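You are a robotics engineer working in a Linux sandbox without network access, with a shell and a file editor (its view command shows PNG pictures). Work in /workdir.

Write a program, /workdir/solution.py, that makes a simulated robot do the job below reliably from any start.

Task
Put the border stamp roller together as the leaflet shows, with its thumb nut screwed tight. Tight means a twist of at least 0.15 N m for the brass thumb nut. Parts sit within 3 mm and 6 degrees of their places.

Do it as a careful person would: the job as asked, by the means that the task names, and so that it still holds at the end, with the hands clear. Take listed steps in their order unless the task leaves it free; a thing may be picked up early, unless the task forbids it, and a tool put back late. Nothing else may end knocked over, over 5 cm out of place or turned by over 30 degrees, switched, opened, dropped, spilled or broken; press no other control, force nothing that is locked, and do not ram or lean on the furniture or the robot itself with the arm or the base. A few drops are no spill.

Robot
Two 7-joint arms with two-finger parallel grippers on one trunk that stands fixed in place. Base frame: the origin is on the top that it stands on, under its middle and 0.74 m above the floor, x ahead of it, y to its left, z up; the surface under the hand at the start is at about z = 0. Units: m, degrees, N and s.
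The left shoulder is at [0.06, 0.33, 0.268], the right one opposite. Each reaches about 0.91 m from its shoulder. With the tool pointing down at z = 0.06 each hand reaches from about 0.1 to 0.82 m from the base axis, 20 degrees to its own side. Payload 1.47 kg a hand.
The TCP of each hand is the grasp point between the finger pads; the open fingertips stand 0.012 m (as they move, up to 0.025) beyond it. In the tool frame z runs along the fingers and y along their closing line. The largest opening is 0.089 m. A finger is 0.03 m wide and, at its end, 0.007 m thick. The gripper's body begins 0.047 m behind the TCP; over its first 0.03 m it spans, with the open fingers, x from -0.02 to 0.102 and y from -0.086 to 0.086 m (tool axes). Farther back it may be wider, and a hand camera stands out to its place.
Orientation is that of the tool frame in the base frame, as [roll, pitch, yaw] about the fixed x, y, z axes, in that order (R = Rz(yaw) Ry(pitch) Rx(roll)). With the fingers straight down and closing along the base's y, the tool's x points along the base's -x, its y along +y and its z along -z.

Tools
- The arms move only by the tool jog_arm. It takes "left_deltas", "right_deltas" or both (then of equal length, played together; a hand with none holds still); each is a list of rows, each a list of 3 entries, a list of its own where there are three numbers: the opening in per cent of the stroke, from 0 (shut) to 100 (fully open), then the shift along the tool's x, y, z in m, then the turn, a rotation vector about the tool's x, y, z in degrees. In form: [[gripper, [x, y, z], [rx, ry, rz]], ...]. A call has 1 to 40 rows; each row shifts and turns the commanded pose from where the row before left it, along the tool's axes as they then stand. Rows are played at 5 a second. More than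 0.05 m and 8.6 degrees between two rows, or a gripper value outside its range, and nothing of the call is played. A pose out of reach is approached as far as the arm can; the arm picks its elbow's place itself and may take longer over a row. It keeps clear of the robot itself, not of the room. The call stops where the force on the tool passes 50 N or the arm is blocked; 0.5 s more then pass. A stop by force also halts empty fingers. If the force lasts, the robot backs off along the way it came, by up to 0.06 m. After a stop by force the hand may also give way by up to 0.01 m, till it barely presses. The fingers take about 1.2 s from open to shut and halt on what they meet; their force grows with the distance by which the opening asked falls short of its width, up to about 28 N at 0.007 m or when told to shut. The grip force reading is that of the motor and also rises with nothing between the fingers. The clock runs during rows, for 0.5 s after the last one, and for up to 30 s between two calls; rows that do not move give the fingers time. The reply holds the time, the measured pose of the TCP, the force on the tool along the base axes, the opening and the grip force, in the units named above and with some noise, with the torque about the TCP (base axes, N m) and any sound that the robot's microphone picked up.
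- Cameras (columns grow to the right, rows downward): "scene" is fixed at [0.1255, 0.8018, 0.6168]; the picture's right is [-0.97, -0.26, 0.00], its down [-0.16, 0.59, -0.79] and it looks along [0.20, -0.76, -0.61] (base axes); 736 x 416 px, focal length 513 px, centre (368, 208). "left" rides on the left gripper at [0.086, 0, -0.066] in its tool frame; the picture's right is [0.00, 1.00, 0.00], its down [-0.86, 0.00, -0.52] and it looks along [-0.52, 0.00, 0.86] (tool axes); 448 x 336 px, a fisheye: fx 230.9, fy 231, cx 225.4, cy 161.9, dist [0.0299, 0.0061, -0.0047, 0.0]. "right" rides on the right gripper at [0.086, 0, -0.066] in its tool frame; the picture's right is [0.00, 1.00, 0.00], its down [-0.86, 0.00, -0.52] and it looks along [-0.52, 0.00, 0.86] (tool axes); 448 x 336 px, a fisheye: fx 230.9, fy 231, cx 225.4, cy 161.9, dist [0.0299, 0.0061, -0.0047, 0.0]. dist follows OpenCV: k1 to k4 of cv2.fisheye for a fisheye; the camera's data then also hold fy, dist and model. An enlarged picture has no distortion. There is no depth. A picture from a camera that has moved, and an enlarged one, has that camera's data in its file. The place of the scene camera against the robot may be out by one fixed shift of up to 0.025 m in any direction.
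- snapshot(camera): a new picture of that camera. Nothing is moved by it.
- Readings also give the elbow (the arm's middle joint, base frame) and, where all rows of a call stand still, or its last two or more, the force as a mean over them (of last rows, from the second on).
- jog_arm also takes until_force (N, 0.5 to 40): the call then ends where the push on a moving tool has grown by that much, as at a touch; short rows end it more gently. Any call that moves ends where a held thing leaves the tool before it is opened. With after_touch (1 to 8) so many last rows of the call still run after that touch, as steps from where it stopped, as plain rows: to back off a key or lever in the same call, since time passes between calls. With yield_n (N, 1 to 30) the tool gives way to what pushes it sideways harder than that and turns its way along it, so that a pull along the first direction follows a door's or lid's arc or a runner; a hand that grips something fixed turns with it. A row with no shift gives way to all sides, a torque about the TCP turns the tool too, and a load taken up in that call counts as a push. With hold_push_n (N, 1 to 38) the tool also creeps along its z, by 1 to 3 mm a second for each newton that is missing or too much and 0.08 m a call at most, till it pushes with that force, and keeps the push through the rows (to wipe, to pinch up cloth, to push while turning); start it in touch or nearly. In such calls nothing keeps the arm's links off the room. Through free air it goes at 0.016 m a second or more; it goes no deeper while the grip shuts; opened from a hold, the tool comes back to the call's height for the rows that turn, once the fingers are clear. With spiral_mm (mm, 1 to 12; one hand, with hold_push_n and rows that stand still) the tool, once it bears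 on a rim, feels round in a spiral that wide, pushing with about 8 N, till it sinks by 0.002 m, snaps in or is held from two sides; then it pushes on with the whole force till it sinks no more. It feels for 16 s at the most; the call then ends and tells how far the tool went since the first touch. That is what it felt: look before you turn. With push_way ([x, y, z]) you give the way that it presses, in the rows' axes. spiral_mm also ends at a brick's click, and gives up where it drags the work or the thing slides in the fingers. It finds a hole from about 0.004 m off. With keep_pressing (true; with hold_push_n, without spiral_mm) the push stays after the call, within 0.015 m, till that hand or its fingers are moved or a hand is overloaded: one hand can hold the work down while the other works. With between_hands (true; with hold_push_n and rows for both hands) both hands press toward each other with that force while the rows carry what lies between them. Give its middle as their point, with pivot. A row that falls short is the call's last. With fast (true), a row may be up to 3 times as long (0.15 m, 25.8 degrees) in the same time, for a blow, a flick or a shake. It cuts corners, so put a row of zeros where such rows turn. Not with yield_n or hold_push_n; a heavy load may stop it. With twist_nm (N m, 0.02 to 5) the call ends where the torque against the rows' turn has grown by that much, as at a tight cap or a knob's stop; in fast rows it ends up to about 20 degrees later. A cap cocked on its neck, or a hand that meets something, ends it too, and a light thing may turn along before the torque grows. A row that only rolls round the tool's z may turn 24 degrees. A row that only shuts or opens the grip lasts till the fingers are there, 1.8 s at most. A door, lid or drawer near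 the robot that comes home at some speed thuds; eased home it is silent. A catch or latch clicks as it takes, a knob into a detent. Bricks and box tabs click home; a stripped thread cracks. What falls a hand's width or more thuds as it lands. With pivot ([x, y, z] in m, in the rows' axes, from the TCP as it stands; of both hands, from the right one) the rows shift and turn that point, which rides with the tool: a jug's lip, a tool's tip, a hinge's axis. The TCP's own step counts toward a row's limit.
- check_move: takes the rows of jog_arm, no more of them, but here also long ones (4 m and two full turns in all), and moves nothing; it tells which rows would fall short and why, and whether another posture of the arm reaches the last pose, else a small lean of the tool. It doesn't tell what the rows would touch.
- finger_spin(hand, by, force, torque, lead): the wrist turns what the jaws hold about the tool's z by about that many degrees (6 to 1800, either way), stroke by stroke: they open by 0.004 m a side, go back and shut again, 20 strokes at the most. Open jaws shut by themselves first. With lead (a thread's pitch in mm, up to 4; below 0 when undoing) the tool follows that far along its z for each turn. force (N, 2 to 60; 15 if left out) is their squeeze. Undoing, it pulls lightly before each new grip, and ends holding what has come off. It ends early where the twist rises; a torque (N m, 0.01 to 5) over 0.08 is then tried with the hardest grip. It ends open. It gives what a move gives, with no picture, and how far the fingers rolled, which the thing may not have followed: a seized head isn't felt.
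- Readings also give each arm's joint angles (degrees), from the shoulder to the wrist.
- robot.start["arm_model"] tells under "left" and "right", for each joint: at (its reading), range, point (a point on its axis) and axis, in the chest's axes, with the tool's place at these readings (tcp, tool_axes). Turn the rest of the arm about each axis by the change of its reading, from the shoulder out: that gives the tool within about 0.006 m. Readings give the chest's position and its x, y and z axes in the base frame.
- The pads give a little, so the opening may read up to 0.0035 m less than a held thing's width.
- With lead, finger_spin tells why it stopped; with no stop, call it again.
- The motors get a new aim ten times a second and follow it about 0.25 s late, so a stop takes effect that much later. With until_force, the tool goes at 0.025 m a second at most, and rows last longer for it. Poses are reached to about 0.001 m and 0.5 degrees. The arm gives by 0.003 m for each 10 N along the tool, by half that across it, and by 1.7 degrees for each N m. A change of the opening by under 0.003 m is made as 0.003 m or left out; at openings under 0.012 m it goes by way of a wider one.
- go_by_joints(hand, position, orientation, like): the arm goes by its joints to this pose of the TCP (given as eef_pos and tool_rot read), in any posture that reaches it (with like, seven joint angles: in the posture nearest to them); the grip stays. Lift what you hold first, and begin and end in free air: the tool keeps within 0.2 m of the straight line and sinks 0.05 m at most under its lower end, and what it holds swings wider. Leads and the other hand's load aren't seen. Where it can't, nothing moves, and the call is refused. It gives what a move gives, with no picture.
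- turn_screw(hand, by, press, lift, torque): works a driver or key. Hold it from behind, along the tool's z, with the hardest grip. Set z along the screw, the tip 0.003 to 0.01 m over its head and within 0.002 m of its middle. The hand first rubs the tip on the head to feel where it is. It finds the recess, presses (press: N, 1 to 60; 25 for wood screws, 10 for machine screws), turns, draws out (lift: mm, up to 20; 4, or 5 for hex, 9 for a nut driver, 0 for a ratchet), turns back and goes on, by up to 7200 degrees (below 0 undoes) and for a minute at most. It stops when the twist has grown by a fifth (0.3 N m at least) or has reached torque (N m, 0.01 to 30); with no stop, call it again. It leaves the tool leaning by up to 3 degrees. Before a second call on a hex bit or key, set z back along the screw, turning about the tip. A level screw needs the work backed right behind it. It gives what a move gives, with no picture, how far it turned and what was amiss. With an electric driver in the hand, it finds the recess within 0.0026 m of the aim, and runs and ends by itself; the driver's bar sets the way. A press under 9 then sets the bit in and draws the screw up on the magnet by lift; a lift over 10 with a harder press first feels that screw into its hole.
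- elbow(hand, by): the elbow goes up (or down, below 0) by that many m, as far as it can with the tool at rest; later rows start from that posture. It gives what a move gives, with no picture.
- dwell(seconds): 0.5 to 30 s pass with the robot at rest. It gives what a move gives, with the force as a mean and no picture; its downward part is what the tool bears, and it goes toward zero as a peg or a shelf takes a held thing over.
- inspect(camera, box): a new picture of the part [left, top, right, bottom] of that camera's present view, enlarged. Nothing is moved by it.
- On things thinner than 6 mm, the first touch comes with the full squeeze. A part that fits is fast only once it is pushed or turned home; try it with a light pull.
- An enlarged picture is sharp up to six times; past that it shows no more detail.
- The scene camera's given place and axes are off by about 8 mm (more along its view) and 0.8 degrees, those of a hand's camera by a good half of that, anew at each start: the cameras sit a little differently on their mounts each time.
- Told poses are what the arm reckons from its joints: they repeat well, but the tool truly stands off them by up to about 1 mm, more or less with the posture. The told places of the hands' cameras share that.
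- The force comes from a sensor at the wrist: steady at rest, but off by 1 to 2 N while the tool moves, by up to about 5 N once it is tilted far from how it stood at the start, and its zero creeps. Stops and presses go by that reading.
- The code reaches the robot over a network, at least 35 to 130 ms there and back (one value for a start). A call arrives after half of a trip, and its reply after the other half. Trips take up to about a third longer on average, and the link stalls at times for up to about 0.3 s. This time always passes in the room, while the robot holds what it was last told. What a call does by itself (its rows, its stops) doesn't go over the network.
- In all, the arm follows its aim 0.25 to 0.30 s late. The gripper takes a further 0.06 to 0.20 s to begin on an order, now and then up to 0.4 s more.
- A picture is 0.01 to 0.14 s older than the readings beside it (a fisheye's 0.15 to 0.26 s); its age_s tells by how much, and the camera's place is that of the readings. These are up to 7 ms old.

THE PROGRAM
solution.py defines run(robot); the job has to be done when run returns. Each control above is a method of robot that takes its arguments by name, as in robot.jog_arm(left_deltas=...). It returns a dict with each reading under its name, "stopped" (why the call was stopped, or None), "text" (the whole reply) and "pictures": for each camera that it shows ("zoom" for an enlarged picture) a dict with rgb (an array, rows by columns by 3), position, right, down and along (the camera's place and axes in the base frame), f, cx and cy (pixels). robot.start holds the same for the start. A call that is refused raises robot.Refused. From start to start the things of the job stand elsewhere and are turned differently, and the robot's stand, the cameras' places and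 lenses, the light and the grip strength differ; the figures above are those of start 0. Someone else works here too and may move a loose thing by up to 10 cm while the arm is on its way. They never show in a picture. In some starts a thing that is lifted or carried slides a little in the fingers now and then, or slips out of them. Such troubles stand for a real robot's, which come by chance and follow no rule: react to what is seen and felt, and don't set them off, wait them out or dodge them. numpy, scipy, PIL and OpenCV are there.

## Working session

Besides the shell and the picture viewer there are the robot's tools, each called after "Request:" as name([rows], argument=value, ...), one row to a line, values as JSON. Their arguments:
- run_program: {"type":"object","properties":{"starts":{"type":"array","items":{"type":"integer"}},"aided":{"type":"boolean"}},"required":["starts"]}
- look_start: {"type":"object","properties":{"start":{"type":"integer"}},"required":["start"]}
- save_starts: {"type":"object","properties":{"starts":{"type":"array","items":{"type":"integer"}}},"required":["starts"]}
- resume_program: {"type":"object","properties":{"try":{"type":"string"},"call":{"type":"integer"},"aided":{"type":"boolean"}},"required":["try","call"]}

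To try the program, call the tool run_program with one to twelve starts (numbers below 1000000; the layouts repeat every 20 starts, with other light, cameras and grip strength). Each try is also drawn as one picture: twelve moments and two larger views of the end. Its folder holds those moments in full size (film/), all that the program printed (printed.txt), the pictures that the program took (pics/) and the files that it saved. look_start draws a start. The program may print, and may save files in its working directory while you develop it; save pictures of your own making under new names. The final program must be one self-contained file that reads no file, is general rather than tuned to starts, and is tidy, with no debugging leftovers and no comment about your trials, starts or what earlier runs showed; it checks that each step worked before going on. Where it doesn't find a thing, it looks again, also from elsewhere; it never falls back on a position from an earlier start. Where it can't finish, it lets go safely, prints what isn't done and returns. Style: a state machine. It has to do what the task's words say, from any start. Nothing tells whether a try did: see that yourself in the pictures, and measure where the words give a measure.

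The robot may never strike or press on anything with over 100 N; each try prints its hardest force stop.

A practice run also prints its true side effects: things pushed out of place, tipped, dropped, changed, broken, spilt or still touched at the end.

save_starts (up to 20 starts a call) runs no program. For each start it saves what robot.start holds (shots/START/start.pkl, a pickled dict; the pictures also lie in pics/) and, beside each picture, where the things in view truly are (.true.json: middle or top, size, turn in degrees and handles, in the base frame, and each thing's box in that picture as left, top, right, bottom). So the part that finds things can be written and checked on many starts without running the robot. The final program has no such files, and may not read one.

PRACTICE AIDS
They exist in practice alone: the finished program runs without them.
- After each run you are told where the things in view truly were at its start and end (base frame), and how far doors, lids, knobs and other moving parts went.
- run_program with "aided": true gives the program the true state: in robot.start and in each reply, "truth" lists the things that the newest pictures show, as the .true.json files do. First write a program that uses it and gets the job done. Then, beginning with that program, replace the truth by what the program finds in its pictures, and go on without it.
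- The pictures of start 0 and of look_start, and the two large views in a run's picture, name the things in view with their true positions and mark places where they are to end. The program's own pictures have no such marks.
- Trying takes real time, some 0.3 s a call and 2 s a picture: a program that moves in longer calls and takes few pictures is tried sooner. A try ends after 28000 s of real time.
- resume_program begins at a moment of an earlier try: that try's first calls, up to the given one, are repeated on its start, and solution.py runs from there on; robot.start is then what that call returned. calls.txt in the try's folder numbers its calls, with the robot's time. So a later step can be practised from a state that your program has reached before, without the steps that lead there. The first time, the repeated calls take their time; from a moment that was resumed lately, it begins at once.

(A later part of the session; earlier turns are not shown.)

```bash
cd /workdir; ls; ls dev dev/src runs 2>/dev/null; cat dev/src/a_head.py dev/src/b_arm.py
```

```text
dev
pics
runs
shots
solution.py
start0
dev:
a.png
b.png
cal006.pkl
dv.py
fake.py
geo.py
kin0.py
kin1.py
mk.sh
mont.py
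ov.py
showd.py
sph.py
src
t1.py
t10.py
t11.py
t2.py
t3.py
t4.py
t5.py
t6.py
t7.py
t8.py
t9.py
top.py
x1.py
x2.py
x3.py
x4.py
x5.py
x6.py
x7.py
x8.py
x9.py
x_cam.py
x_dbg.py
x_lib.py

dev/src:
a_head.py
b_arm.py
c_vision.py
d_parts.py

runs:
002_start0
003_start0
004_start16
004_start4
005_start14
005_start4
006_start0
006_start6
006_start8
006_start9
007_start4
008_start4
009_start4
010_start4
011_start4
012_start4
013_start4
"""Puts the border stamp roller together as its leaflet shows and screws the thumb nut tight."""
from collections import namedtuple

import cv2
import numpy as np
from scipy.spatial.transform import Rotation

UP = np.array([0.0, 0.0, 1.0])


class Setback(Exception):
    """A step did not work out; the state machine decides how to go on."""


# ---------------------------------------------------------------- poses (4 x 4 matrices)

def pose(position=(0, 0, 0), turn=(0, 0, 0)):
    """The pose with this position and rotation vector (degrees)."""
    result = np.eye(4)
    result[:3, :3] = Rotation.from_rotvec(np.array(turn, float), degrees=True).as_matrix()
    result[:3, 3] = position
    return result


def flat(position, yaw):
    return pose(position, (0, 0, yaw))


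def hand_pose(position, heading, lean=0.0):
    """Fingers down and the camera looking along the heading; a lean raises the camera's side."""
    return flat(position, heading) @ pose(turn=(0, 180, 0)) @ pose(turn=(0, lean, 0))


def shifted(frame, shift):
    return pose(shift) @ frame


def apply(frame, points):
    return np.asarray(points) @ frame[:3, :3].T + frame[:3, 3]


def inverse(frame):
    return np.linalg.inv(frame)


def turn_of(frame):
    return Rotation.from_matrix(frame[:3, :3]).as_rotvec(degrees=True)


def yaw_of(frame):
    return np.degrees(np.arctan2(frame[1, 0], frame[0, 0]))


def tilt_of(frame):
    return np.degrees(np.arccos(min(1.0, abs(frame[2, 2]))))


def wrap(angle, period=360.0):
    return (angle + period / 2) % period - period / 2


def norm(vectors):
    return np.linalg.norm(vectors, axis=-1)


# ---------------------------------------------------------------- the arms

STROKE = 0.089
SIDE_WALL_Y, BACK_WALL_X = -0.45, 0.68
LEAFLET_SLOPE, LEAFLET_TOP = np.radians(56), 0.27
CRUISE_Z = 0.075

# Balls that wrap an arm at zero joint angles: link, x, outward y, z from the shoulder, radius.
ARM_BALLS = np.array([
    [0, 0, 0, -.25, .065], [0, 0, 0, -.19, .052], [0, 0, 0, -.13, .05], [1, 0, 0, -.06, .05],
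    [2, 0, -.08, 0, .052], [2, 0, 0, 0, .052], [2, 0, -.08, .115, .05], [2, 0, 0, .115, .05],
    [2, 0, 0, .19, .048], [3, .052, 0, .293, .052], [4, .052, .09, .293, .05],
    [4, -.025, .085, .39, .048], [4, -.025, 0, .39, .048], [5, -.025, 0, .48, .045],
    [5, -.025, .06, .56, .032], [5, -.025, .07, .636, .042], [6, -.025, 0, .636, .045],
    [6, -.101, 0, .61, .042], [6, -.101, 0, .70, .042], [7, -.101, 0, .78, .044],
    [7, -.101, .052, .825, .032], [7, -.101, -.052, .825, .032], [7, -.187, 0, .816, .022],
    [7, -.101, .028, .875, .02], [7, -.101, -.028, .875, .02]])
BALL_LINK, BALL_RADIUS = ARM_BALLS[:, 0].astype(int), ARM_BALLS[:, 4]


def ball_gap(first, first_radius, second, second_radius):
    """The least gap between two sets of balls, for each posture."""
    square = ((first ** 2).sum(-1)[:, :, None] + (second ** 2).sum(-1)[:, None]
              - 2 * first @ second.transpose(0, 2, 1))
    return (np.sqrt(np.abs(square)) - first_radius[:, None] - second_radius).min((1, 2))


class Chain:
    """Kinematics of one arm, for many postures (rows of joint angles in radians) at once."""

    def __init__(self, model, chest):
        self.low, self.high = np.radians(model["range"]).T
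        self.points = np.array(model["point"]) + chest
        self.axes = np.array(model["axis"]) / norm(model["axis"])[:, None]
        self.tool = pose(np.array(model["tcp"]) + chest)
        self.tool[:3, :3] = Rotation.from_matrix(np.transpose(model["tool_axes"])).as_matrix()
        links = self.links(-np.radians([model["at"]]))
        points, axes = self.joints(links)
        self.points, self.axes, self.tool = points[0], axes[0], links[0, 7] @ self.tool
        self.ball_centres = self.points[0] + ARM_BALLS[:, 1:4] * [1, np.sign(self.points[0, 1]), 1]

    def links(self, postures):
        frames = np.tile(np.eye(4), (len(postures), 8, 1, 1))
        for k in range(7):
            turn = Rotation.from_rotvec(postures[:, k, None] * self.axes[k]).as_matrix()
            frames[:, k + 1, :3, :3] = turn
            frames[:, k + 1, :3, 3] = self.points[k] - turn @ self.points[k]
            frames[:, k + 1] = frames[:, k] @ frames[:, k + 1]
        return frames

    def joints(self, links):
        turns = links[:, :7, :3, :3]
        return (np.einsum("nkij,kj->nki", turns, self.points) + links[:, :7, :3, 3],
                np.einsum("nkij,kj->nki", turns, self.axes))

    def tools(self, postures):
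        return self.links(postures)[:, 7] @ self.tool

    def balls(self, postures):
        links = self.links(postures)[:, BALL_LINK]
        return np.einsum("nkij,kj->nki", links[..., :3, :3], self.ball_centres) + links[..., :3, 3]

    def solve(self, goals, postures):
        """Postures for the goal poses, found from the given ones, and whether each reaches."""
        for _ in range(30):
            links = self.links(postures)
            tools = links[:, 7] @ self.tool
            points, axes = self.joints(links)
            turn = goals[..., :3, :3] @ tools[:, :3, :3].transpose(0, 2, 1)
            error = np.hstack([goals[..., :3, 3] - tools[:, :3, 3],
                               0.25 * Rotation.from_matrix(turn).as_rotvec()])
            if norm(error).max() < 1e-4:
                break
            rates = np.concatenate([np.cross(axes, tools[:, None, :3, 3] - points), 0.25 * axes], 2)
            damped = rates.transpose(0, 2, 1) @ rates + 1e-4 * np.eye(6)
            step = (rates @ np.linalg.solve(damped, error[..., None]))[..., 0]
            step /= np.maximum(1, np.abs(step).max(1, keepdims=True) / 0.4)
            postures = np.clip(postures + step, self.low + 0.05, self.high - 0.05)
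        return postures, norm(error) < 5e-4


class Arm:
    """One arm: its readings, the choice of its postures and its moves."""

    def __init__(self, cell, side):
        self.cell, self.side = cell, side
        self.chain = Chain(cell.robot.start["arm_model"][side], cell.robot.start["chest position"])
        self.other = None
        self.opening = STROKE
        self.random = np.random.default_rng(0)
        self.camera = Camera(self)

    def reading(self, name):
        return np.array(self.cell.readings[f"{self.side}_{name}"], float)

    @property
    def pose(self):
        turn = Rotation.from_euler("xyz", self.reading("tool_rot"), degrees=True)
        return pose(self.reading("eef_pos"), turn.as_rotvec(degrees=True))

    @property
    def posture(self):
        return np.radians(self.reading("joint angles"))

    @property
    def width(self):
        return float(self.reading("gripper_width"))

    def clearance(self, postures):
        """The least gap to the walls, the leaflet, the trunk, the other arm and the arm itself."""
        balls, radius = self.chain.balls(postures), BALL_RADIUS
        x, y, z = balls.transpose(2, 0, 1)
        before = -apply(inverse(self.cell.leaflet_foot), balls)[..., 0]
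        leaflet = np.maximum(before * np.sin(LEAFLET_SLOPE) + z * np.cos(LEAFLET_SLOPE), z - LEAFLET_TOP)
        trunk = np.hypot(x, y) - np.where(z < 0.14, 0.1, 0.05)
        table = np.where((BALL_LINK > 1) & (BALL_LINK < 7), z - 0.06, 1.0)
        room = np.min([y - SIDE_WALL_Y, BACK_WALL_X - x, leaflet, trunk, table], 0) - radius
        lower, upper = BALL_LINK <= 2, BALL_LINK >= 5
        other = self.other.chain.balls(self.other.posture[None])
        return np.min([room[:, BALL_LINK > 1].min(1), ball_gap(balls, radius, other, radius),
                       ball_gap(balls[:, lower], radius[lower], balls[:, upper], radius[upper])], 0)

    def discomfort(self, postures):
        """Grows near obstacles, joint limits and the wrist's singularity, and with a low elbow."""
        gap = self.clearance(postures)
        margin = np.minimum(postures - self.chain.low, self.chain.high - postures)
        cost = (np.clip(1 - gap / 0.04, 0, None) ** 2 * 8
                + (np.clip(1 - margin / np.radians([30, 30, 30, 20, 30, 30, 40]), 0, None) ** 2).sum(1) * 6
                + np.clip(1 - np.abs(postures[:, 5]) / 0.5, 0, None) ** 2 * 6
                + 0.5 * postures[:, 1] ** 2 + 0.3 * postures[:, 2] ** 2 + 1.5 * (postures[:, 5] < 0))
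        return np.where(gap > 0.004, cost, np.inf)

    def choose(self, options, costs=0.0, keep_wrist=False):
        """Picks one of the options, each a run of nearby poses; returns it and its first posture."""
        options, now = np.array(options), self.posture
        count = max(24, 240 // len(options))
        index = np.repeat(np.arange(len(options)), count)
        reach = options[index, 0, :3, 3] - self.chain.points[0]
        seeds = self.random.normal([0, 0, 0, 2.4, 0, 0.8, 0], [0.3, 0.4, 0.7, 0.3, 0.3, 0.2, 1.5], (len(index), 7))
        seeds[:, 0] += np.arctan2(reach[:, 1], reach[:, 0]) * self.chain.axes[0, 2] - seeds[:, 2]
        seeds[1::2, 4:6] = self.random.choice([-2.6, 2.6], (len(index) // 2, 1)) * [1, 0] + [0, -0.7]
        seeds[::count] = now
        cost, postures, first = np.broadcast_to(costs, len(options))[index].astype(float), seeds, None
        for step in range(options.shape[1]):
            before = postures
            postures, reached = self.chain.solve(options[index, step], before)
            first = postures if first is None else first
            steady = step == 0 or np.abs(postures - before).max(1) < 1.0
            cost += np.where(reached & steady, self.discomfort(postures) / options.shape[1], np.inf)
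        cost += 0.25 * norm((first - now) * [1, 1, 1, 1, 1, 1, 0.4])
        if keep_wrist:
            cost[first[:, 5] * now[5] < 0] = np.inf
        best = np.argmin(cost)
        if not np.isfinite(cost[best]):
            raise Setback(f"the {self.side} arm has no clear posture for the place")
        return options[index[best]], first[best]

    def route(self, goal):
        """A clear way to the goal posture: the straight one in joint angles, bent where need be."""
        now = self.posture
        share = np.linspace(0, 1, 17)[:, None]
        waves = np.hstack([np.sin(np.pi * share), np.sin(2 * np.pi * share)])
        ends = np.array([now, goal])
        gap_ends, z_ends = self.clearance(ends), self.chain.tools(ends)[:, 2, 3]
        near_end = np.abs(share - [0, 1]) * np.abs(goal - now).max()
        gap_needed = np.minimum(0.025, (gap_ends - 0.004 + 0.03 * near_end).min(1))
        z_needed = np.minimum(CRUISE_Z, z_ends.min()) - 0.006
        mean, spread = np.zeros((2, 7)), 0.1 + 0.12 * np.abs(goal - now).max()
        for attempt in range(14):
            bends = mean + spread * self.random.normal(size=(120 if attempt else 1, 2, 7)) * [[1], [0.4]]
            bends[0] = mean
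            ways = np.clip(now + share * (goal - now) + waves @ bends, self.chain.low, self.chain.high)
            postures = ways.reshape(-1, 7)
            tools = self.chain.tools(postures)
            lack = (np.clip(gap_needed - self.clearance(postures).reshape(len(ways), -1), 0, None)
                    + np.clip(z_needed - tools[:, 2, 3], 0, None).reshape(len(ways), -1)).sum(1)
            order = np.argsort(lack + 0.002 * np.sqrt((bends ** 2).sum((1, 2))))
            if lack[order[0]] < 0.002:
                return ways[order[0]]
            mean, spread = bends[order[:8]].mean(0), spread * 0.8
        raise Setback(f"the {self.side} arm has no clear way")

    def go(self, goal):
        """Travels to a posture in hops that are short enough to stay on the planned way."""
        way = self.route(goal)
        while len(way) > 1:
            hop = max(k for k in range(1, len(way)) if k == 1 or self.is_straight(way[:k + 1]))
            way = way[hop:]
            target = self.chain.tools(way[:1])[0]
            angles = Rotation.from_matrix(target[:3, :3]).as_euler("xyz", degrees=True)
            reply = self.cell.call("go_by_joints", hand=self.side, position=target[:3, 3].tolist(),
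                                   orientation=angles.tolist(), like=np.degrees(way[0]).tolist())
            if reply["stopped"]:
                raise Setback(reply["stopped"])

    def is_straight(self, way):
        chord = np.linspace(way[0], way[-1], len(way))
        on_way, on_chord = self.chain.tools(way)[:, :3, 3], self.chain.tools(chord)[:, :3, 3]
        line = np.linspace(on_way[0], on_way[-1], len(way))
        return norm(on_way - on_chord).max() < 0.006 and norm(on_way - line).max() < 0.04

    def rows(self, goal, step):
        change = inverse(self.pose) @ goal
        shift, turn = change[:3, 3], turn_of(change)
        count = int(max(1, np.ceil(norm(shift) / step), np.ceil(norm(turn) / 7)))
        return [[100 * self.opening / STROKE, apply(pose(turn=-turn * k / count), shift / count).tolist(),
                 (turn / count).tolist()] for k in range(count)]

    def jog(self, rows, **options):
        return self.cell.call("jog_arm", **{f"{self.side}_deltas": rows}, **options)

    def move(self, goal, step=0.025, **options):
        """Moves in a straight line; returns why it was stopped, if it was."""
        return self.jog(self.rows(goal, step), **options)["stopped"]

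    def rise(self, height):
        if self.pose[2, 3] < height - 0.002:
            self.move(shifted(self.pose, UP * (height - self.pose[2, 3])), 0.015)

    def settle(self):
        if not self.cell.at_rest:
            self.cell.call("dwell", seconds=0.6)

    def set_fingers(self, opening):
        self.opening = float(np.clip(opening, 0, STROKE))
        self.jog([[100 * self.opening / STROKE, [0, 0, 0], [0, 0, 0]]])


class Cell:
    """The robot, its latest readings and the leaflet that its arms have to keep clear of."""

    def __init__(self, robot):
        self.robot, self.readings, self.at_rest = robot, dict(robot.start), False
        self.leaflet_foot = flat((0.36, 0, 0), 0)
        self.left, self.right = Arm(self, "left"), Arm(self, "right")
        self.left.other, self.right.other = self.right, self.left

    def call(self, control, **arguments):
        try:
            reply = getattr(self.robot, control)(**arguments)
        except self.robot.Refused as refusal:
            raise Setback(f"{control} was refused: {refusal}") from refusal
        self.readings.update(reply)
        self.at_rest = control in ("dwell", "snapshot", "inspect")
        return reply
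```

```bash
cd /workdir; cat dev/src/c_vision.py dev/src/d_parts.py
```

```text
# ---------------------------------------------------------------- outlines and their fit to pictures

MM = 0.001

# How the colour changes outward across an edge; ANY takes every change.
ANY, LIGHTER, DARKER = (0, 0, 0), (0.33, 0.33, 0.33), (-0.33, -0.33, -0.33)
OFF_PINK, OFF_TEAL, OFF_BRASS, OFF_STEEL = (-1, 1, 0), (1, -1, 0), (-1, 0, 1), (1, 0, -1)


def edge(points, along, tone):
    """Rows of point (given in mm), direction and tone; seen from above, the inside is on the left."""
    return np.hstack(np.broadcast_arrays(np.array(points) * MM, along, np.array(tone, float)))


def line(start, end, tone, count=12):
    along = np.subtract(end, start)
    return edge(np.linspace(start, end, count), along / norm(along), tone)


def ring(radius, z, tone, x=0.0, count=40, middle=0.0, span=360.0):
    angles = np.radians(middle + span * ((np.arange(count) + 0.5) / count - 0.5))
    outward = np.stack([np.cos(angles), np.sin(angles), 0 * angles], 1)
    return edge(radius * outward + [x, 0, z], np.cross(UP, outward), tone)


def faces(edges, eye):
    """Whether the wall under each point of an outline faces the eye."""
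    return (np.cross(edges[:, 3:6], UP) * (eye - edges[:, :3])).sum(1) > 0


def silhouette(edges, depth, eye):
    """The outline of a solid that reaches down from these edges by the depth (mm)."""
    return edges - np.outer(faces(edges, eye), np.eye(9)[2] * depth * MM)


def post(radius, bottom, top, eye, count=10):
    """The two sides of an upright cylinder."""
    side = radius * np.cross(UP, eye) / norm(eye[:2])
    if norm(eye[:2]) < 0.2 * eye[2]:
        return np.empty((0, 9))
    return np.vstack([line(side + UP * bottom, side + UP * top, ANY, count),
                      line(-side + UP * top, -side + UP * bottom, ANY, count)])


def moved(edges, frame):
    return np.hstack([apply(frame, edges[:, :3]), edges[:, 3:6] @ frame[:3, :3].T, edges[:, 6:]])


def offset_poses(offsets):
    """Poses from rows of shift (mm) and turn (degrees)."""
    frames = np.tile(np.eye(4), (len(offsets), 1, 1))
    frames[:, :3, :3] = Rotation.from_rotvec(offsets[:, 3:], degrees=True).as_matrix()
    frames[:, :3, 3] = offsets[:, :3] * MM
    return frames


def to_pixels(lens, rays):
    """Where rays (camera axes) fall in a plain or a fisheye picture."""
    aside, depth = rays[..., :2], rays[..., 2:]
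    if lens.get("model") == "fisheye":
        radius = np.maximum(norm(aside)[..., None], 1e-9)
        angle = np.arctan2(radius, depth)
        plane = aside / radius * angle * np.polyval([*lens["dist"][::-1], 1], np.minimum(angle, 1.3) ** 2)
    else:
        plane = aside / np.maximum(depth, 1e-3)
    return plane * lens["f"] + [lens["cx"] - 0.5, lens["cy"] - 0.5]


class View:
    """A picture and the pose of the camera that took it."""

    def __init__(self, picture, camera):
        self.lens, self.camera = picture, camera
        image = picture["rgb"].astype(np.float32)
        self.images = {blur: cv2.GaussianBlur(image, (0, 0), blur) for blur in (1, 3)}

    def project(self, points):
        return to_pixels(self.lens, apply(inverse(self.camera), points))

    def holds(self, pixels, margin=3):
        return ((pixels > margin) & (pixels < np.array(self.images[1].shape[1::-1]) - 1 - margin)).all(-1)

    def colours(self, pixels, blur=1):
        """The colours at a two-dimensional array of pixels."""
        return cv2.remap(self.images[blur], np.clip(pixels, -9, 9999).astype(np.float32), None,
                         cv2.INTER_LINEAR, borderMode=cv2.BORDER_REPLICATE)

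    def trace(self, edges, frames):
        """The pixels and outward normals of the edges, for each of the poses."""
        turns, places = frames[:, :3, :3].transpose(0, 2, 1), frames[:, None, :3, 3]
        pixels = self.project(edges[:, :3] @ turns + places)
        along = self.project((edges[:, :3] + 0.1 * MM * edges[:, 3:6]) @ turns + places) - pixels
        return pixels, along[..., ::-1] * [-1, 1] / (norm(along)[..., None] + 1e-9)

    def contrast(self, pixels, normals, tones, blur=1):
        """How strongly the colour changes across the pixels in the way that the tones expect."""
        change = self.colours(pixels + blur * normals, blur) - self.colours(pixels - blur * normals, blur)
        return np.where(tones.any(-1), (change * tones).sum(-1), 0.5 * norm(change))

    def edge_offsets(self, pixels, normals, tones, reach):
        """How far along each normal the edge lies, and whether there is one."""
        steps = np.arange(-reach, reach + 0.1, 0.5)
        profile = self.contrast(pixels + steps[:, None, None] * normals, normals, tones)
        peak = (profile * (1 - 0.4 * (steps[:, None] / reach) ** 2)).argmax(0).clip(1, len(steps) - 2)
        before, top, after = (profile[peak + k, np.arange(len(pixels))] for k in (-1, 0, 1))
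        finer = 0.25 * (before - after) / np.minimum(before - 2 * top + after, -1e-6)
        return steps[peak] + finer.clip(-1, 1), (np.abs(finer) < 1) & (top > 4) & self.holds(pixels)


Match = namedtuple("Match", "pose support")


def match(views, outline, guess, spread):
    """The pose near the guess at which the outline fits best, and the share of it that is seen.

    The spread tells how far to search along and about the guess's axes (mm, degrees).
    """
    spread = np.array(spread, float)
    sights = [(view, outline(apply(inverse(guess), view.camera[:3, 3]))) for view in views]
    offsets = np.random.default_rng(0).uniform(-1, 1, (1500, 6)) * spread
    frames, score = guess @ offset_poses(offsets), 0
    for view, edges in sights:
        contrast = view.contrast(*view.trace(edges[::2], frames), edges[::2, 6:], blur=3)
        score = score + (contrast / (np.abs(contrast) + 12)).sum(1)
    seeds = [np.zeros(6), *offsets[np.argsort(-score)[:4]]]
    return max((refine(sights, guess, seed, spread) for seed in seeds), key=lambda fit: fit.support)


def refine(sights, guess, offset, spread):
    nudges = np.vstack([np.zeros(6), 0.01 * np.eye(6)])
    for reach in (8, 6, 4, 3, 3, 3):
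        frames, rates, misses, found, shown = guess @ offset_poses(offset + nudges), [], [], [], 0
        for view, edges in sights:
            pixels, normals = view.trace(edges, frames)
            miss, seen = view.edge_offsets(pixels[0], normals[0], edges[:, 6:], reach)
            rates.append(((pixels[1:] - pixels[0]) * normals[0]).sum(-1).T / 0.01)
            misses.append(miss)
            found.append(seen)
            shown += view.holds(pixels[0]).sum()
        rates, misses, found = np.vstack(rates), np.hstack(misses), np.hstack(found)
        step, stiffness = np.zeros(6), (3 / spread) ** 2
        for _ in range(4):
            weights = found / (1 + ((misses - rates @ step) / (0.25 * reach)) ** 2) ** 2
            step = np.linalg.solve(rates.T @ (weights[:, None] * rates) + np.diag(stiffness),
                                   rates.T @ (weights * misses) - stiffness * offset)
        offset = offset + step
    support = (found / (1 + (misses - rates @ step) ** 4)).sum() / max(shown, len(found) / len(sights))
    return Match(guess @ offset_poses(offset[None])[0], support)


def box_round(frame, reach, height):
    """Points round an upright cylinder on the frame."""
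    return apply(frame, np.vstack([ring(reach / MM, z, ANY, count=8)[:, :3] for z in (0, height / MM)]))


def finger_outline(eye):
    """The edges of the open fingers that the hand's camera sees against the background."""
    corners = np.array([[-14.25, 44.4, -24], [-14.36, 44.4, 7], [-10, 44.4, 10.45], [11, 44.4, 10.45],
                        [14, 47.5, 11.55], [14, 51, 11.55], [15, 52.17, 9], [15, 52.2, 1],
                        [8, 58.37, -6], [8, 58.5, -25]]).reshape(-1, 2, 3)
    return np.vstack([line(end, start, LIGHTER, 16) for start, end in corners]
                     + [line(start, end, LIGHTER, 16) for start, end in corners * [1, -1, 1]])


class Camera:
    """The camera on a hand."""

    def __init__(self, arm):
        self.arm, self.lens = arm, arm.cell.robot.start["pictures"][arm.side]
        told = pose(self.lens["position"])
        told[:3, :3] = Rotation.from_matrix(
            np.transpose([self.lens[axis] for axis in ("right", "down", "along")])).as_matrix()
        self.mount, self.calibrated = inverse(arm.pose) @ told, False

    def wide(self):
        self.arm.settle()
        picture = self.arm.cell.call("snapshot", camera=self.arm.side)["pictures"][self.arm.side]
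        return View(picture, self.arm.pose @ self.mount)

    def zoom(self, points):
        """An enlarged picture that holds the points."""
        self.arm.settle()
        camera, size = self.arm.pose @ self.mount, np.array(self.lens["rgb"].shape[1::-1])
        pixels = to_pixels(self.lens, apply(inverse(camera), points))
        low = np.clip(pixels.min(0) - 4, 0, size - 40)
        high = np.clip(pixels.max(0) + 4, low + 40, size)
        reply = self.arm.cell.call("inspect", camera=self.arm.side, box=[int(v) for v in (*low, *high)])
        return View(reply["pictures"]["zoom"], camera)

    def calibrate(self):
        """Finds how the camera truly sits on the hand, from its view of the open fingers."""
        tool = self.arm.pose
        corners = apply(tool, finger_outline(None)[:, :3])
        views = [self.zoom(np.vstack([half + margin * MM for margin in np.vstack([6 * np.eye(3), -6 * np.eye(3)])]))
                 for half in np.split(corners, 2)]
        fit = match(views, finger_outline, tool, (6, 6, 6, 0.6, 0.6, 0.6))
        fit = match(views, finger_outline, fit.pose, (2, 2, 2, 1, 1, 1))
        if fit.support < 0.6:
            raise Setback(f"the {self.arm.side} camera does not see its fingers clearly")
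        self.mount, self.calibrated = inverse(fit.pose) @ tool @ self.mount, True


# ---------------------------------------------------------------- the roller's parts
# A part's frame lies in the middle of its underside. The handle's lies under the axle, with x
# toward the grip.

STUD_TOP, PIN_X, BLOCK_TOP = 0.049, 0.052, 0.033


def wheel_outline(height, tone):
    return lambda eye: np.vstack([ring(22.42, height - 0.65, tone, count=80), ring(5.24, height, ANY, count=24)])


def spacer_outline(eye):
    return np.vstack([silhouette(ring(10.9, 5.4, LIGHTER, count=60), 4.7, eye), ring(5.27, 6, ANY, count=30)])


def nut_outline(eye):
    rim = ring(11.64, 13.2, OFF_BRASS, count=48)
    flanks = rim.copy()
    flanks[:, 3:6] += 0.45 * np.cross(rim[:, 3:6], UP) * np.tile([[-1], [1]], (24, 1))
    flanks[:, 2] = silhouette(rim, 8.5, eye)[:, 2]
    return np.vstack([flanks, ring(3.36, 14, ANY, count=28)])


def plate_outline(eye):
    half = np.vstack([line((-32, -11.05, 4), (32, -11.05, 4), ANY, 24), line((39.05, -5, 4), (39.05, 5, 4), ANY, 8),
                      ring(3.14, 4, ANY, x=26, count=24)])
    return np.vstack([half, moved(half, flat((0, 0, 0), 180))])


def block_outline(eye):
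    """The block's top edges where they stand out against what lies behind them, and its pin."""
    top = np.vstack([line((41, -10.7, 32.1), (63, -10.7, 32.1), LIGHTER), line((65.6, -8, 32.1), (65.6, 8, 32.1), LIGHTER),
                     line((63, 10.7, 32.1), (41, 10.7, 32.1), LIGHTER), line((38.3, 8, 32.1), (38.3, -8, 32.1), LIGHTER)])
    return np.vstack([top[~faces(top, eye)], ring(2.87, 40, DARKER, x=51.95, count=20)])


def stud_outline(eye):
    return np.vstack([ring(2.0, 49, ANY, count=16), post(2.9, 39, 46, eye)])


def handle_outline(eye):
    tongue = [ring(16, 4, OFF_STEEL, middle=180, span=180), line((1, -16, 4), (34, -13.5, 4), OFF_STEEL),
              line((34, 13.5, 4), (1, 16, 4), OFF_STEEL)]
    return np.vstack([block_outline(eye), stud_outline(eye), *tongue])


Part = namedtuple("Part", "name outline width length height seat")
PINK = Part("pink wheel", wheel_outline(12, OFF_PINK), 0.052, 0.052, 0.012, pose((0, 0, 0.004)))
SPACER = Part("spacer", spacer_outline, 0.022, 0.022, 0.006, pose((0, 0, 0.016)))
TEAL = Part("teal wheel", wheel_outline(10, OFF_TEAL), 0.052, 0.052, 0.010, pose((0, 0, 0.022)))
PLATE = Part("side plate", plate_outline, 0.022, 0.078, 0.004, pose((PIN_X / 2, 0, BLOCK_TOP)))
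NUT = Part("thumb nut", nut_outline, 0.024, 0.024, 0.014, pose((0, 0, 0.037)))
PARTS = (PINK, SPACER, TEAL, PLATE, NUT)
```

```bash
cd /workdir; cat dev/x_dbg.py dev/x5.py dev/x6.py dev/x9.py dev/mk.sh dev/dv.py
```

```text
import pickle,time
np.set_printoptions(precision=4,suppress=True,linewidth=220)
LOG=[]
def off(F): return np.r_[F[:3,3]*1e3,turn_of(F)].round(2)
def draw(view,outline,fit,text=''):
    im=view.lens['rgb'].copy()
    e=outline(apply(inverse(fit.pose),view.camera[:3,3])); p,n=view.trace(e,fit.pose[None]); m,ok=view.edge_offsets(p[0],n[0],e[:,6:],3)
    for q,mm,o in zip(p[0],m,ok):
        if abs(q).max()<5000: cv2.circle(im,tuple(q.round().astype(int)),1,(0,255,0) if o and abs(mm)<1 else (255,0,0),-1)
    cv2.putText(im,f'{text} {fit.support:.2f}',(4,16),0,.55,(0,0,255),2)
    return im
def keep(view,outline,fit,text):
    LOG.append(dict(tag=text,pic=view.lens,camera=view.camera,pose=fit.pose,support=fit.support))
    cv2.imwrite(f'v{len(LOG):03d}.jpg',draw(view,outline,fit,f'{len(LOG)} {text}')[...,::-1])
def tip_reach(opening):
    return 0.012+np.sqrt(0.055**2-(0.0355-(STROKE-opening)/2)**2)-0.042
def state(a,tag):
    print(f"  [{a.cell.readings['time_s']:.1f}] {tag}: p",(a.pose[:3,3]*1e3).round(1),'rot',a.reading('tool_rot'),'F',a.reading('contact_force'),'T',a.reading('ft_torque'),'w',a.width,'gf',a.reading('gripper_force'),'stop',a.cell.readings.get('stopped'))
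def goto(a,options,**k):
    o,q=a.choose(options,**k); a.go(q); return o
def truths(robot,T):
    for cam in ('left','right','scene'):
        for t in robot.snapshot(camera=cam)['truth']: T[t['name']]=t
NAMES={'pink wheel':'pink stamp wheel','teal wheel':'teal stamp wheel','spacer':'black spacer','side plate':'steel side plate','thumb nut':'brass thumb nut'}
def resumed(robot,st,mounts):
    now=dict(robot.start); S=pickle.load(open(f'/workdir/shots/{st}/start.pkl','rb'))
    robot.start=S; c=Cell(robot); c.readings.update(now); c.call('dwell',seconds=.5)
    M=pose((.0865,0,-.0654),(-24.41,-24.41,87.55))
    for a,(t,r) in zip((c.left,c.right),mounts):
        a.camera.mount=pose(turn=r)@M; a.camera.mount[:3,3]=M[:3,3]+np.array(t)*1e-3
    T={}; truths(robot,T)
    l=T['roller leaflet']; c.leaflet_foot=flat(l['centre'][:2]+[0],l['yaw']+90)@pose((-0.0965,0,0))
    return c,T
M4=[((-3.3184,-1.5225,-1.2212),(-0.357,-0.1353,0.0488)),((-2.1726,-3.5114,4.6625),(-0.0948,-0.1926,0.0771))]
def shot(c,cam,name):
    r=c.robot.snapshot(camera=cam); cv2.imwrite(f's_{name}.jpg',r['pictures'][cam]['rgb'][...,::-1]); return {t['name']:t for t in r.get('truth',[])}
def tell(r):
    print('\n'.join(l for l in r['text'].split('\n') if not l.startswith(('right_j','right_el','left_el','chest','right_tool','right_eef'))))
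def stack_outline(n):
    if n==0: return handle_outline
    def o(eye):
        top=PARTS[n-1]
        e=moved(top.outline(apply(inverse(top.seat),eye)),top.seat)
        return np.vstack([e,stud_outline(eye)]+([block_outline(eye)] if n<4 else []))
    return o
def look(a,outline,guess,reach,height,spread,tag,centre=np.eye(4),say=True):
    v=a.camera.zoom(box_round(guess@centre,reach,height)); f=match([v],outline,guess,spread); keep(v,outline,f,tag)
    if say: print('  look',tag,off(inverse(guess)@f.pose),round(f.support,2))
    return f.pose
TIP={'pink wheel':.002,'teal wheel':.002,'spacer':-.0005,'side plate':-.001,'thumb nut':.003}
def exact(a,goal,tag=''):
    for k in range(4):
        a.move(goal); a.settle(); e=off(inverse(goal)@a.pose); print('   exact',tag,e)
        if norm(e[:2])<.2 and norm(e[3:])<.3: break
def look(a,outline,guess,reach,height,spread,tag,centre=np.eye(4)):
    v=a.camera.zoom(box_round(guess@centre,reach,height)); f=match([v],outline,guess,spread); keep(v,outline,f,tag); print('  look',tag,off(inverse(guess)@f.pose),round(f.support,2)); return f.pose
def pick(c,a,part,T):
    t=T[NAMES[part.name]]; g=flat(np.array(t['centre'])-[0,0,part.height/2],t['yaw'])
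    hs=[t['yaw'],t['yaw']+180]
    o=goto(a,[[hand_pose(g[:3,3]*[1,1,0]+[0,0,z],h) for z in (.08,.03)] for h in hs]); h=yaw_of(o[0])+180
    for t in c.robot.snapshot(camera=a.side)['truth']: T[t['name']]=t
    t=T[NAMES[part.name]]; g=flat(np.array(t['centre'])-[0,0,part.height/2],t['yaw'])
    a.set_fingers(part.width+.016)
    sp=(4,4,2,.3,.3,10 if part in(PLATE,NUT) else .1)
    g=look(a,part.outline,g,part.length/2+.006,part.height,sp,part.name+' hover')
    if part is PLATE: h=h+wrap(yaw_of(g)-h,180)
    G=hand_pose(g[:3,3]+UP*(TIP[part.name]+tip_reach(part.width)),h)
    a.move(shifted(G,UP*.025)); a.move(G,.005,until_force=6); state(a,'down')
    g=look(a,part.outline,g,part.length/2+.006,part.height,sp,part.name+' low')
    G=hand_pose(g[:3,3]+UP*(TIP[part.name]+tip_reach(part.width)),h); exact(a,G,'grasp')
    a.set_fingers(part.width-.008); state(a,'shut'); a.settle(); state(a,'shut2')
    held=inverse(a.pose)@g; a.move(shifted(a.pose,UP*.012),.004); a.rise(.085); state(a,'up')
    return held
def stack_outline(n):
    if n==0: return handle_outline
    def o(eye):
        top=PARTS[n-1]
        e=moved(top.outline(apply(inverse(top.seat),eye)),top.seat)
        return np.vstack([e,stud_outline(eye)]+([block_outline(eye)] if n<4 else []))
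    return o
def place(c,a,n,held,H):
    part=PARTS[n]; hs=[yaw_of(H),yaw_of(H)+180]; S=H@part.seat
    o=goto(a,[[hand_pose(S[:3,3]*[1,1,0]+[0,0,.085],h)@pose((-dx,0,0)) for dx in(.07,0)] for h in hs]); h=yaw_of(o[0])+180
    H=look(a,stack_outline(n),H,.055,.045,(4,4,2,.3,.3,4),'handle',pose((.025,0,0)))
    a.move(o[1])
    g=look(a,part.outline,a.pose@held,part.length/2+.006,part.height,(3,3,3,5,5,10 if part in(PLATE,NUT) else .1),part.name+' held'); held=inverse(a.pose)@g; print('  held',off(held))
    S=H@part.seat
    if part is PLATE: yaw=yaw_of(g)+wrap(yaw_of(H)-yaw_of(g),180)
    else: yaw=yaw_of(g)
    G=flat(S[:3,3],yaw)@inverse(held)
    if tilt_of(g)<1.5: G=hand_pose((0,0,0),h+wrap(yaw-yaw_of(g))); G[:3,3]=S[:3,3]-G[:3,:3]@held[:3,3]
    exact(a,shifted(G,UP*(H[2,3]+STUD_TOP+.002-S[2,3])),'above')
    if part is NUT:
        a.move(shifted(G,-UP*.001),.001,until_force=5); state(a,'in'); print(c.readings['text']); print('  miss',off(inverse(G)@a.pose)); return H,G
    a.move(shifted(G,-UP*.001),.0015,until_force=5); state(a,'in'); print('  miss',off(inverse(G)@a.pose)); a.settle(); state(a,'rest')
    a.set_fingers(part.width+.014); state(a,'open'); a.rise(.085)
    H=look(a,stack_outline(n+1),H,.055,.045,(4,4,2,.3,.3,4),'after',pose((.025,0,0)))
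    return H,G
def run(robot):
    c=Cell(robot); T={t['name']:t for t in robot.start['truth']}; L,R=c.left,c.right
    try:
        goto(R,[[hand_pose((.35,-.3,.55),h)] for h in (-90,-60,-30)])
        l=T['roller leaflet']; c.leaflet_foot=flat(l['centre'][:2]+[0],l['yaw']+90)@pose((-0.0965,0,0))
        L.camera.calibrate(); R.camera.calibrate()
        h=T['roller handle']; H=flat(h['centre'][:2]+[0],h['yaw'])@pose((-.081,0,0))
        for n,part in enumerate(PARTS):
            print('==',part.name)
            held=pick(c,L,part,T); H,G=place(c,L,n,held,H)
        print(off(H)); print(off(G))
    except Setback as e: print('SETBACK',e)
    pickle.dump(LOG,open('log.pkl','wb'))
def run(robot):
    c,T=resumed(robot,4,M4); L,R=c.left,c.right; L.opening=.016
    H=flat((.294,.217,0),-55)
    try:
        G=H@hand_pose((.15,0,.028),180,-20)
        o=goto(R,[[shifted(G,UP*.06),G]]); R.set_fingers(.05); shot(c,'right','r0'); R.move(G,.01,until_force=6); state(R,'down'); R.set_fingers(0.015); state(R,'shut'); state(L,'left')
        shot(c,'scene','s0')
        for k in range(4):
            r=c.call('finger_spin',hand='left',by=900,lead=1.0,torque=.22); tell(r)
            t=shot(c,'right',f'r{k+1}'); t.update(shot(c,'left',f'l{k+1}')); print({k:(v['centre'],v['yaw']) for k,v in t.items() if 'nut' in k or 'handle' in k})
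        L.opening=.04; L.rise(.12); R.set_fingers(.05); R.rise(.1)
    except Setback as e: print('SETBACK',e)
def run(robot):
    c,T=resumed(robot,4,M4); L,R=c.left,c.right; L.opening=0
    plate=L.pose[1,3]<.205; n=3 if plate else 1; part=PARTS[n]
    H=flat((.2945,.2168,.0006),-55); held=pose((0,0,.0248),(180,0,0)); rng=np.random.default_rng(1)
    for k in range(14):
        S=H@part.seat; h=yaw_of(H)
        L.move(shifted(L.pose,UP*(.078-L.pose[2,3])),.003); L.move(hand_pose(S[:3,3]*[1,1,0]+[0,0,.082],h)@pose((-.07,0,0)))
        H0=H; H=look(L,stack_outline(n),flat(H[:3,3]*[1,1,0]+[0,0,.0006],yaw_of(H)),.055,.045,(4,4,1,.1,.1,4),'handle',pose((.025,0,0)),False)
        g=look(L,part.outline,L.pose@held,part.length/2+.006,part.height,(3,3,3,5,5,3 if plate else .1),'held',say=False); held=inverse(L.pose)@g
        S=H@part.seat; a=rng.uniform(0,6.28); d=np.array([np.cos(a),np.sin(a),0])*.0007
        G=hand_pose((0,0,0),yaw_of(H)); G[:3,3]=S[:3,3]-G[:3,:3]@held[:3,3]+d
        L.move(shifted(G,UP*(.0515-S[2,3]))); L.settle(); 
        def rel(): 
            E=inverse(S)@L.pose@held; return np.r_[E[:3,3]*1e3,wrap(yaw_of(E),180)].round(2)
        e=rel(); D=shifted(L.pose,UP*(-e[2]*MM-.001)); t0=c.readings['time_s']
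        L.move(D,.001,until_force=4); e1=rel(); e2=None
        if e1[2]>2.5:
            if plate: piv=(inverse(L.pose)@H)[:3,3]; piv[2]=.025; amp=3 if e1[2]>11 else 1.; kw=dict(pivot=list(piv))
            else: amp=8; kw={}
            r=L.jog([[0,[0,0,0],[0,0,s*amp]] for s in (1,-1,-1,1)*5],hold_push_n=3,**kw); e2=rel()
        print(k,'moved',off(inverse(H0)@H)[[0,1,5]],'held',off(held@pose(turn=(180,0,0)))[[0,2,4]],'aim',e,'stop',e1,'twist',e2,'F',L.reading('contact_force'),round(c.readings['time_s']-t0,1))
#!/bin/bash
cd /workdir/dev && cat src/[a-d]_*.py x_dbg.py "$@" > ../solution.py
from fake import *
import cv2
from mont import mont
globals().update(G:=load('a_head','b_arm','c_vision','d_parts'))
def cam_pose(pic):
    T=np.eye(4); T[:3,:3]=Rotation.from_matrix(np.array([pic['right'],pic['down'],pic['along']]).T).as_matrix(); T[:3,3]=pic['position']; return T
MOUNT=pose((.0865,0,-.0654),(-24.41,-24.41,87.55))
def draw(view,outline,fit,scale=1,text=''):
    im=cv2.resize(view.lens['rgb'],None,fx=scale,fy=scale,interpolation=cv2.INTER_CUBIC)
    e=outline(apply(inverse(fit.pose),view.camera[:3,3])); p,n=view.trace(e,fit.pose[None]); m,ok=view.edge_offsets(p[0],n[0],e[:,6:],3)
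    for q,mm,o in zip(p[0],m,ok):
        if abs(q).max()<5000: cv2.circle(im,tuple(((q+.5)*scale-.5).round().astype(int)),1,(0,255,0) if o and abs(mm)<1 else (255,0,0),-1)
    cv2.putText(im,f'{text} {fit.support:.2f}',(4,16),0,.55,(0,0,255),2)
    return im
def calib(ds):
    tool=ds[0]['pose']; views=[View(d['pic'],tool@MOUNT) for d in ds]
    fit=match(views,finger_outline,tool,(6,6,6,.6,.6,.6)); fit=match(views,finger_outline,fit.pose,(2,2,2,1,1,1))
    return inverse(fit.pose)@tool@MOUNT,fit,views
def off(F): return np.r_[F[:3,3]*1e3,turn_of(F)].round(2)
```

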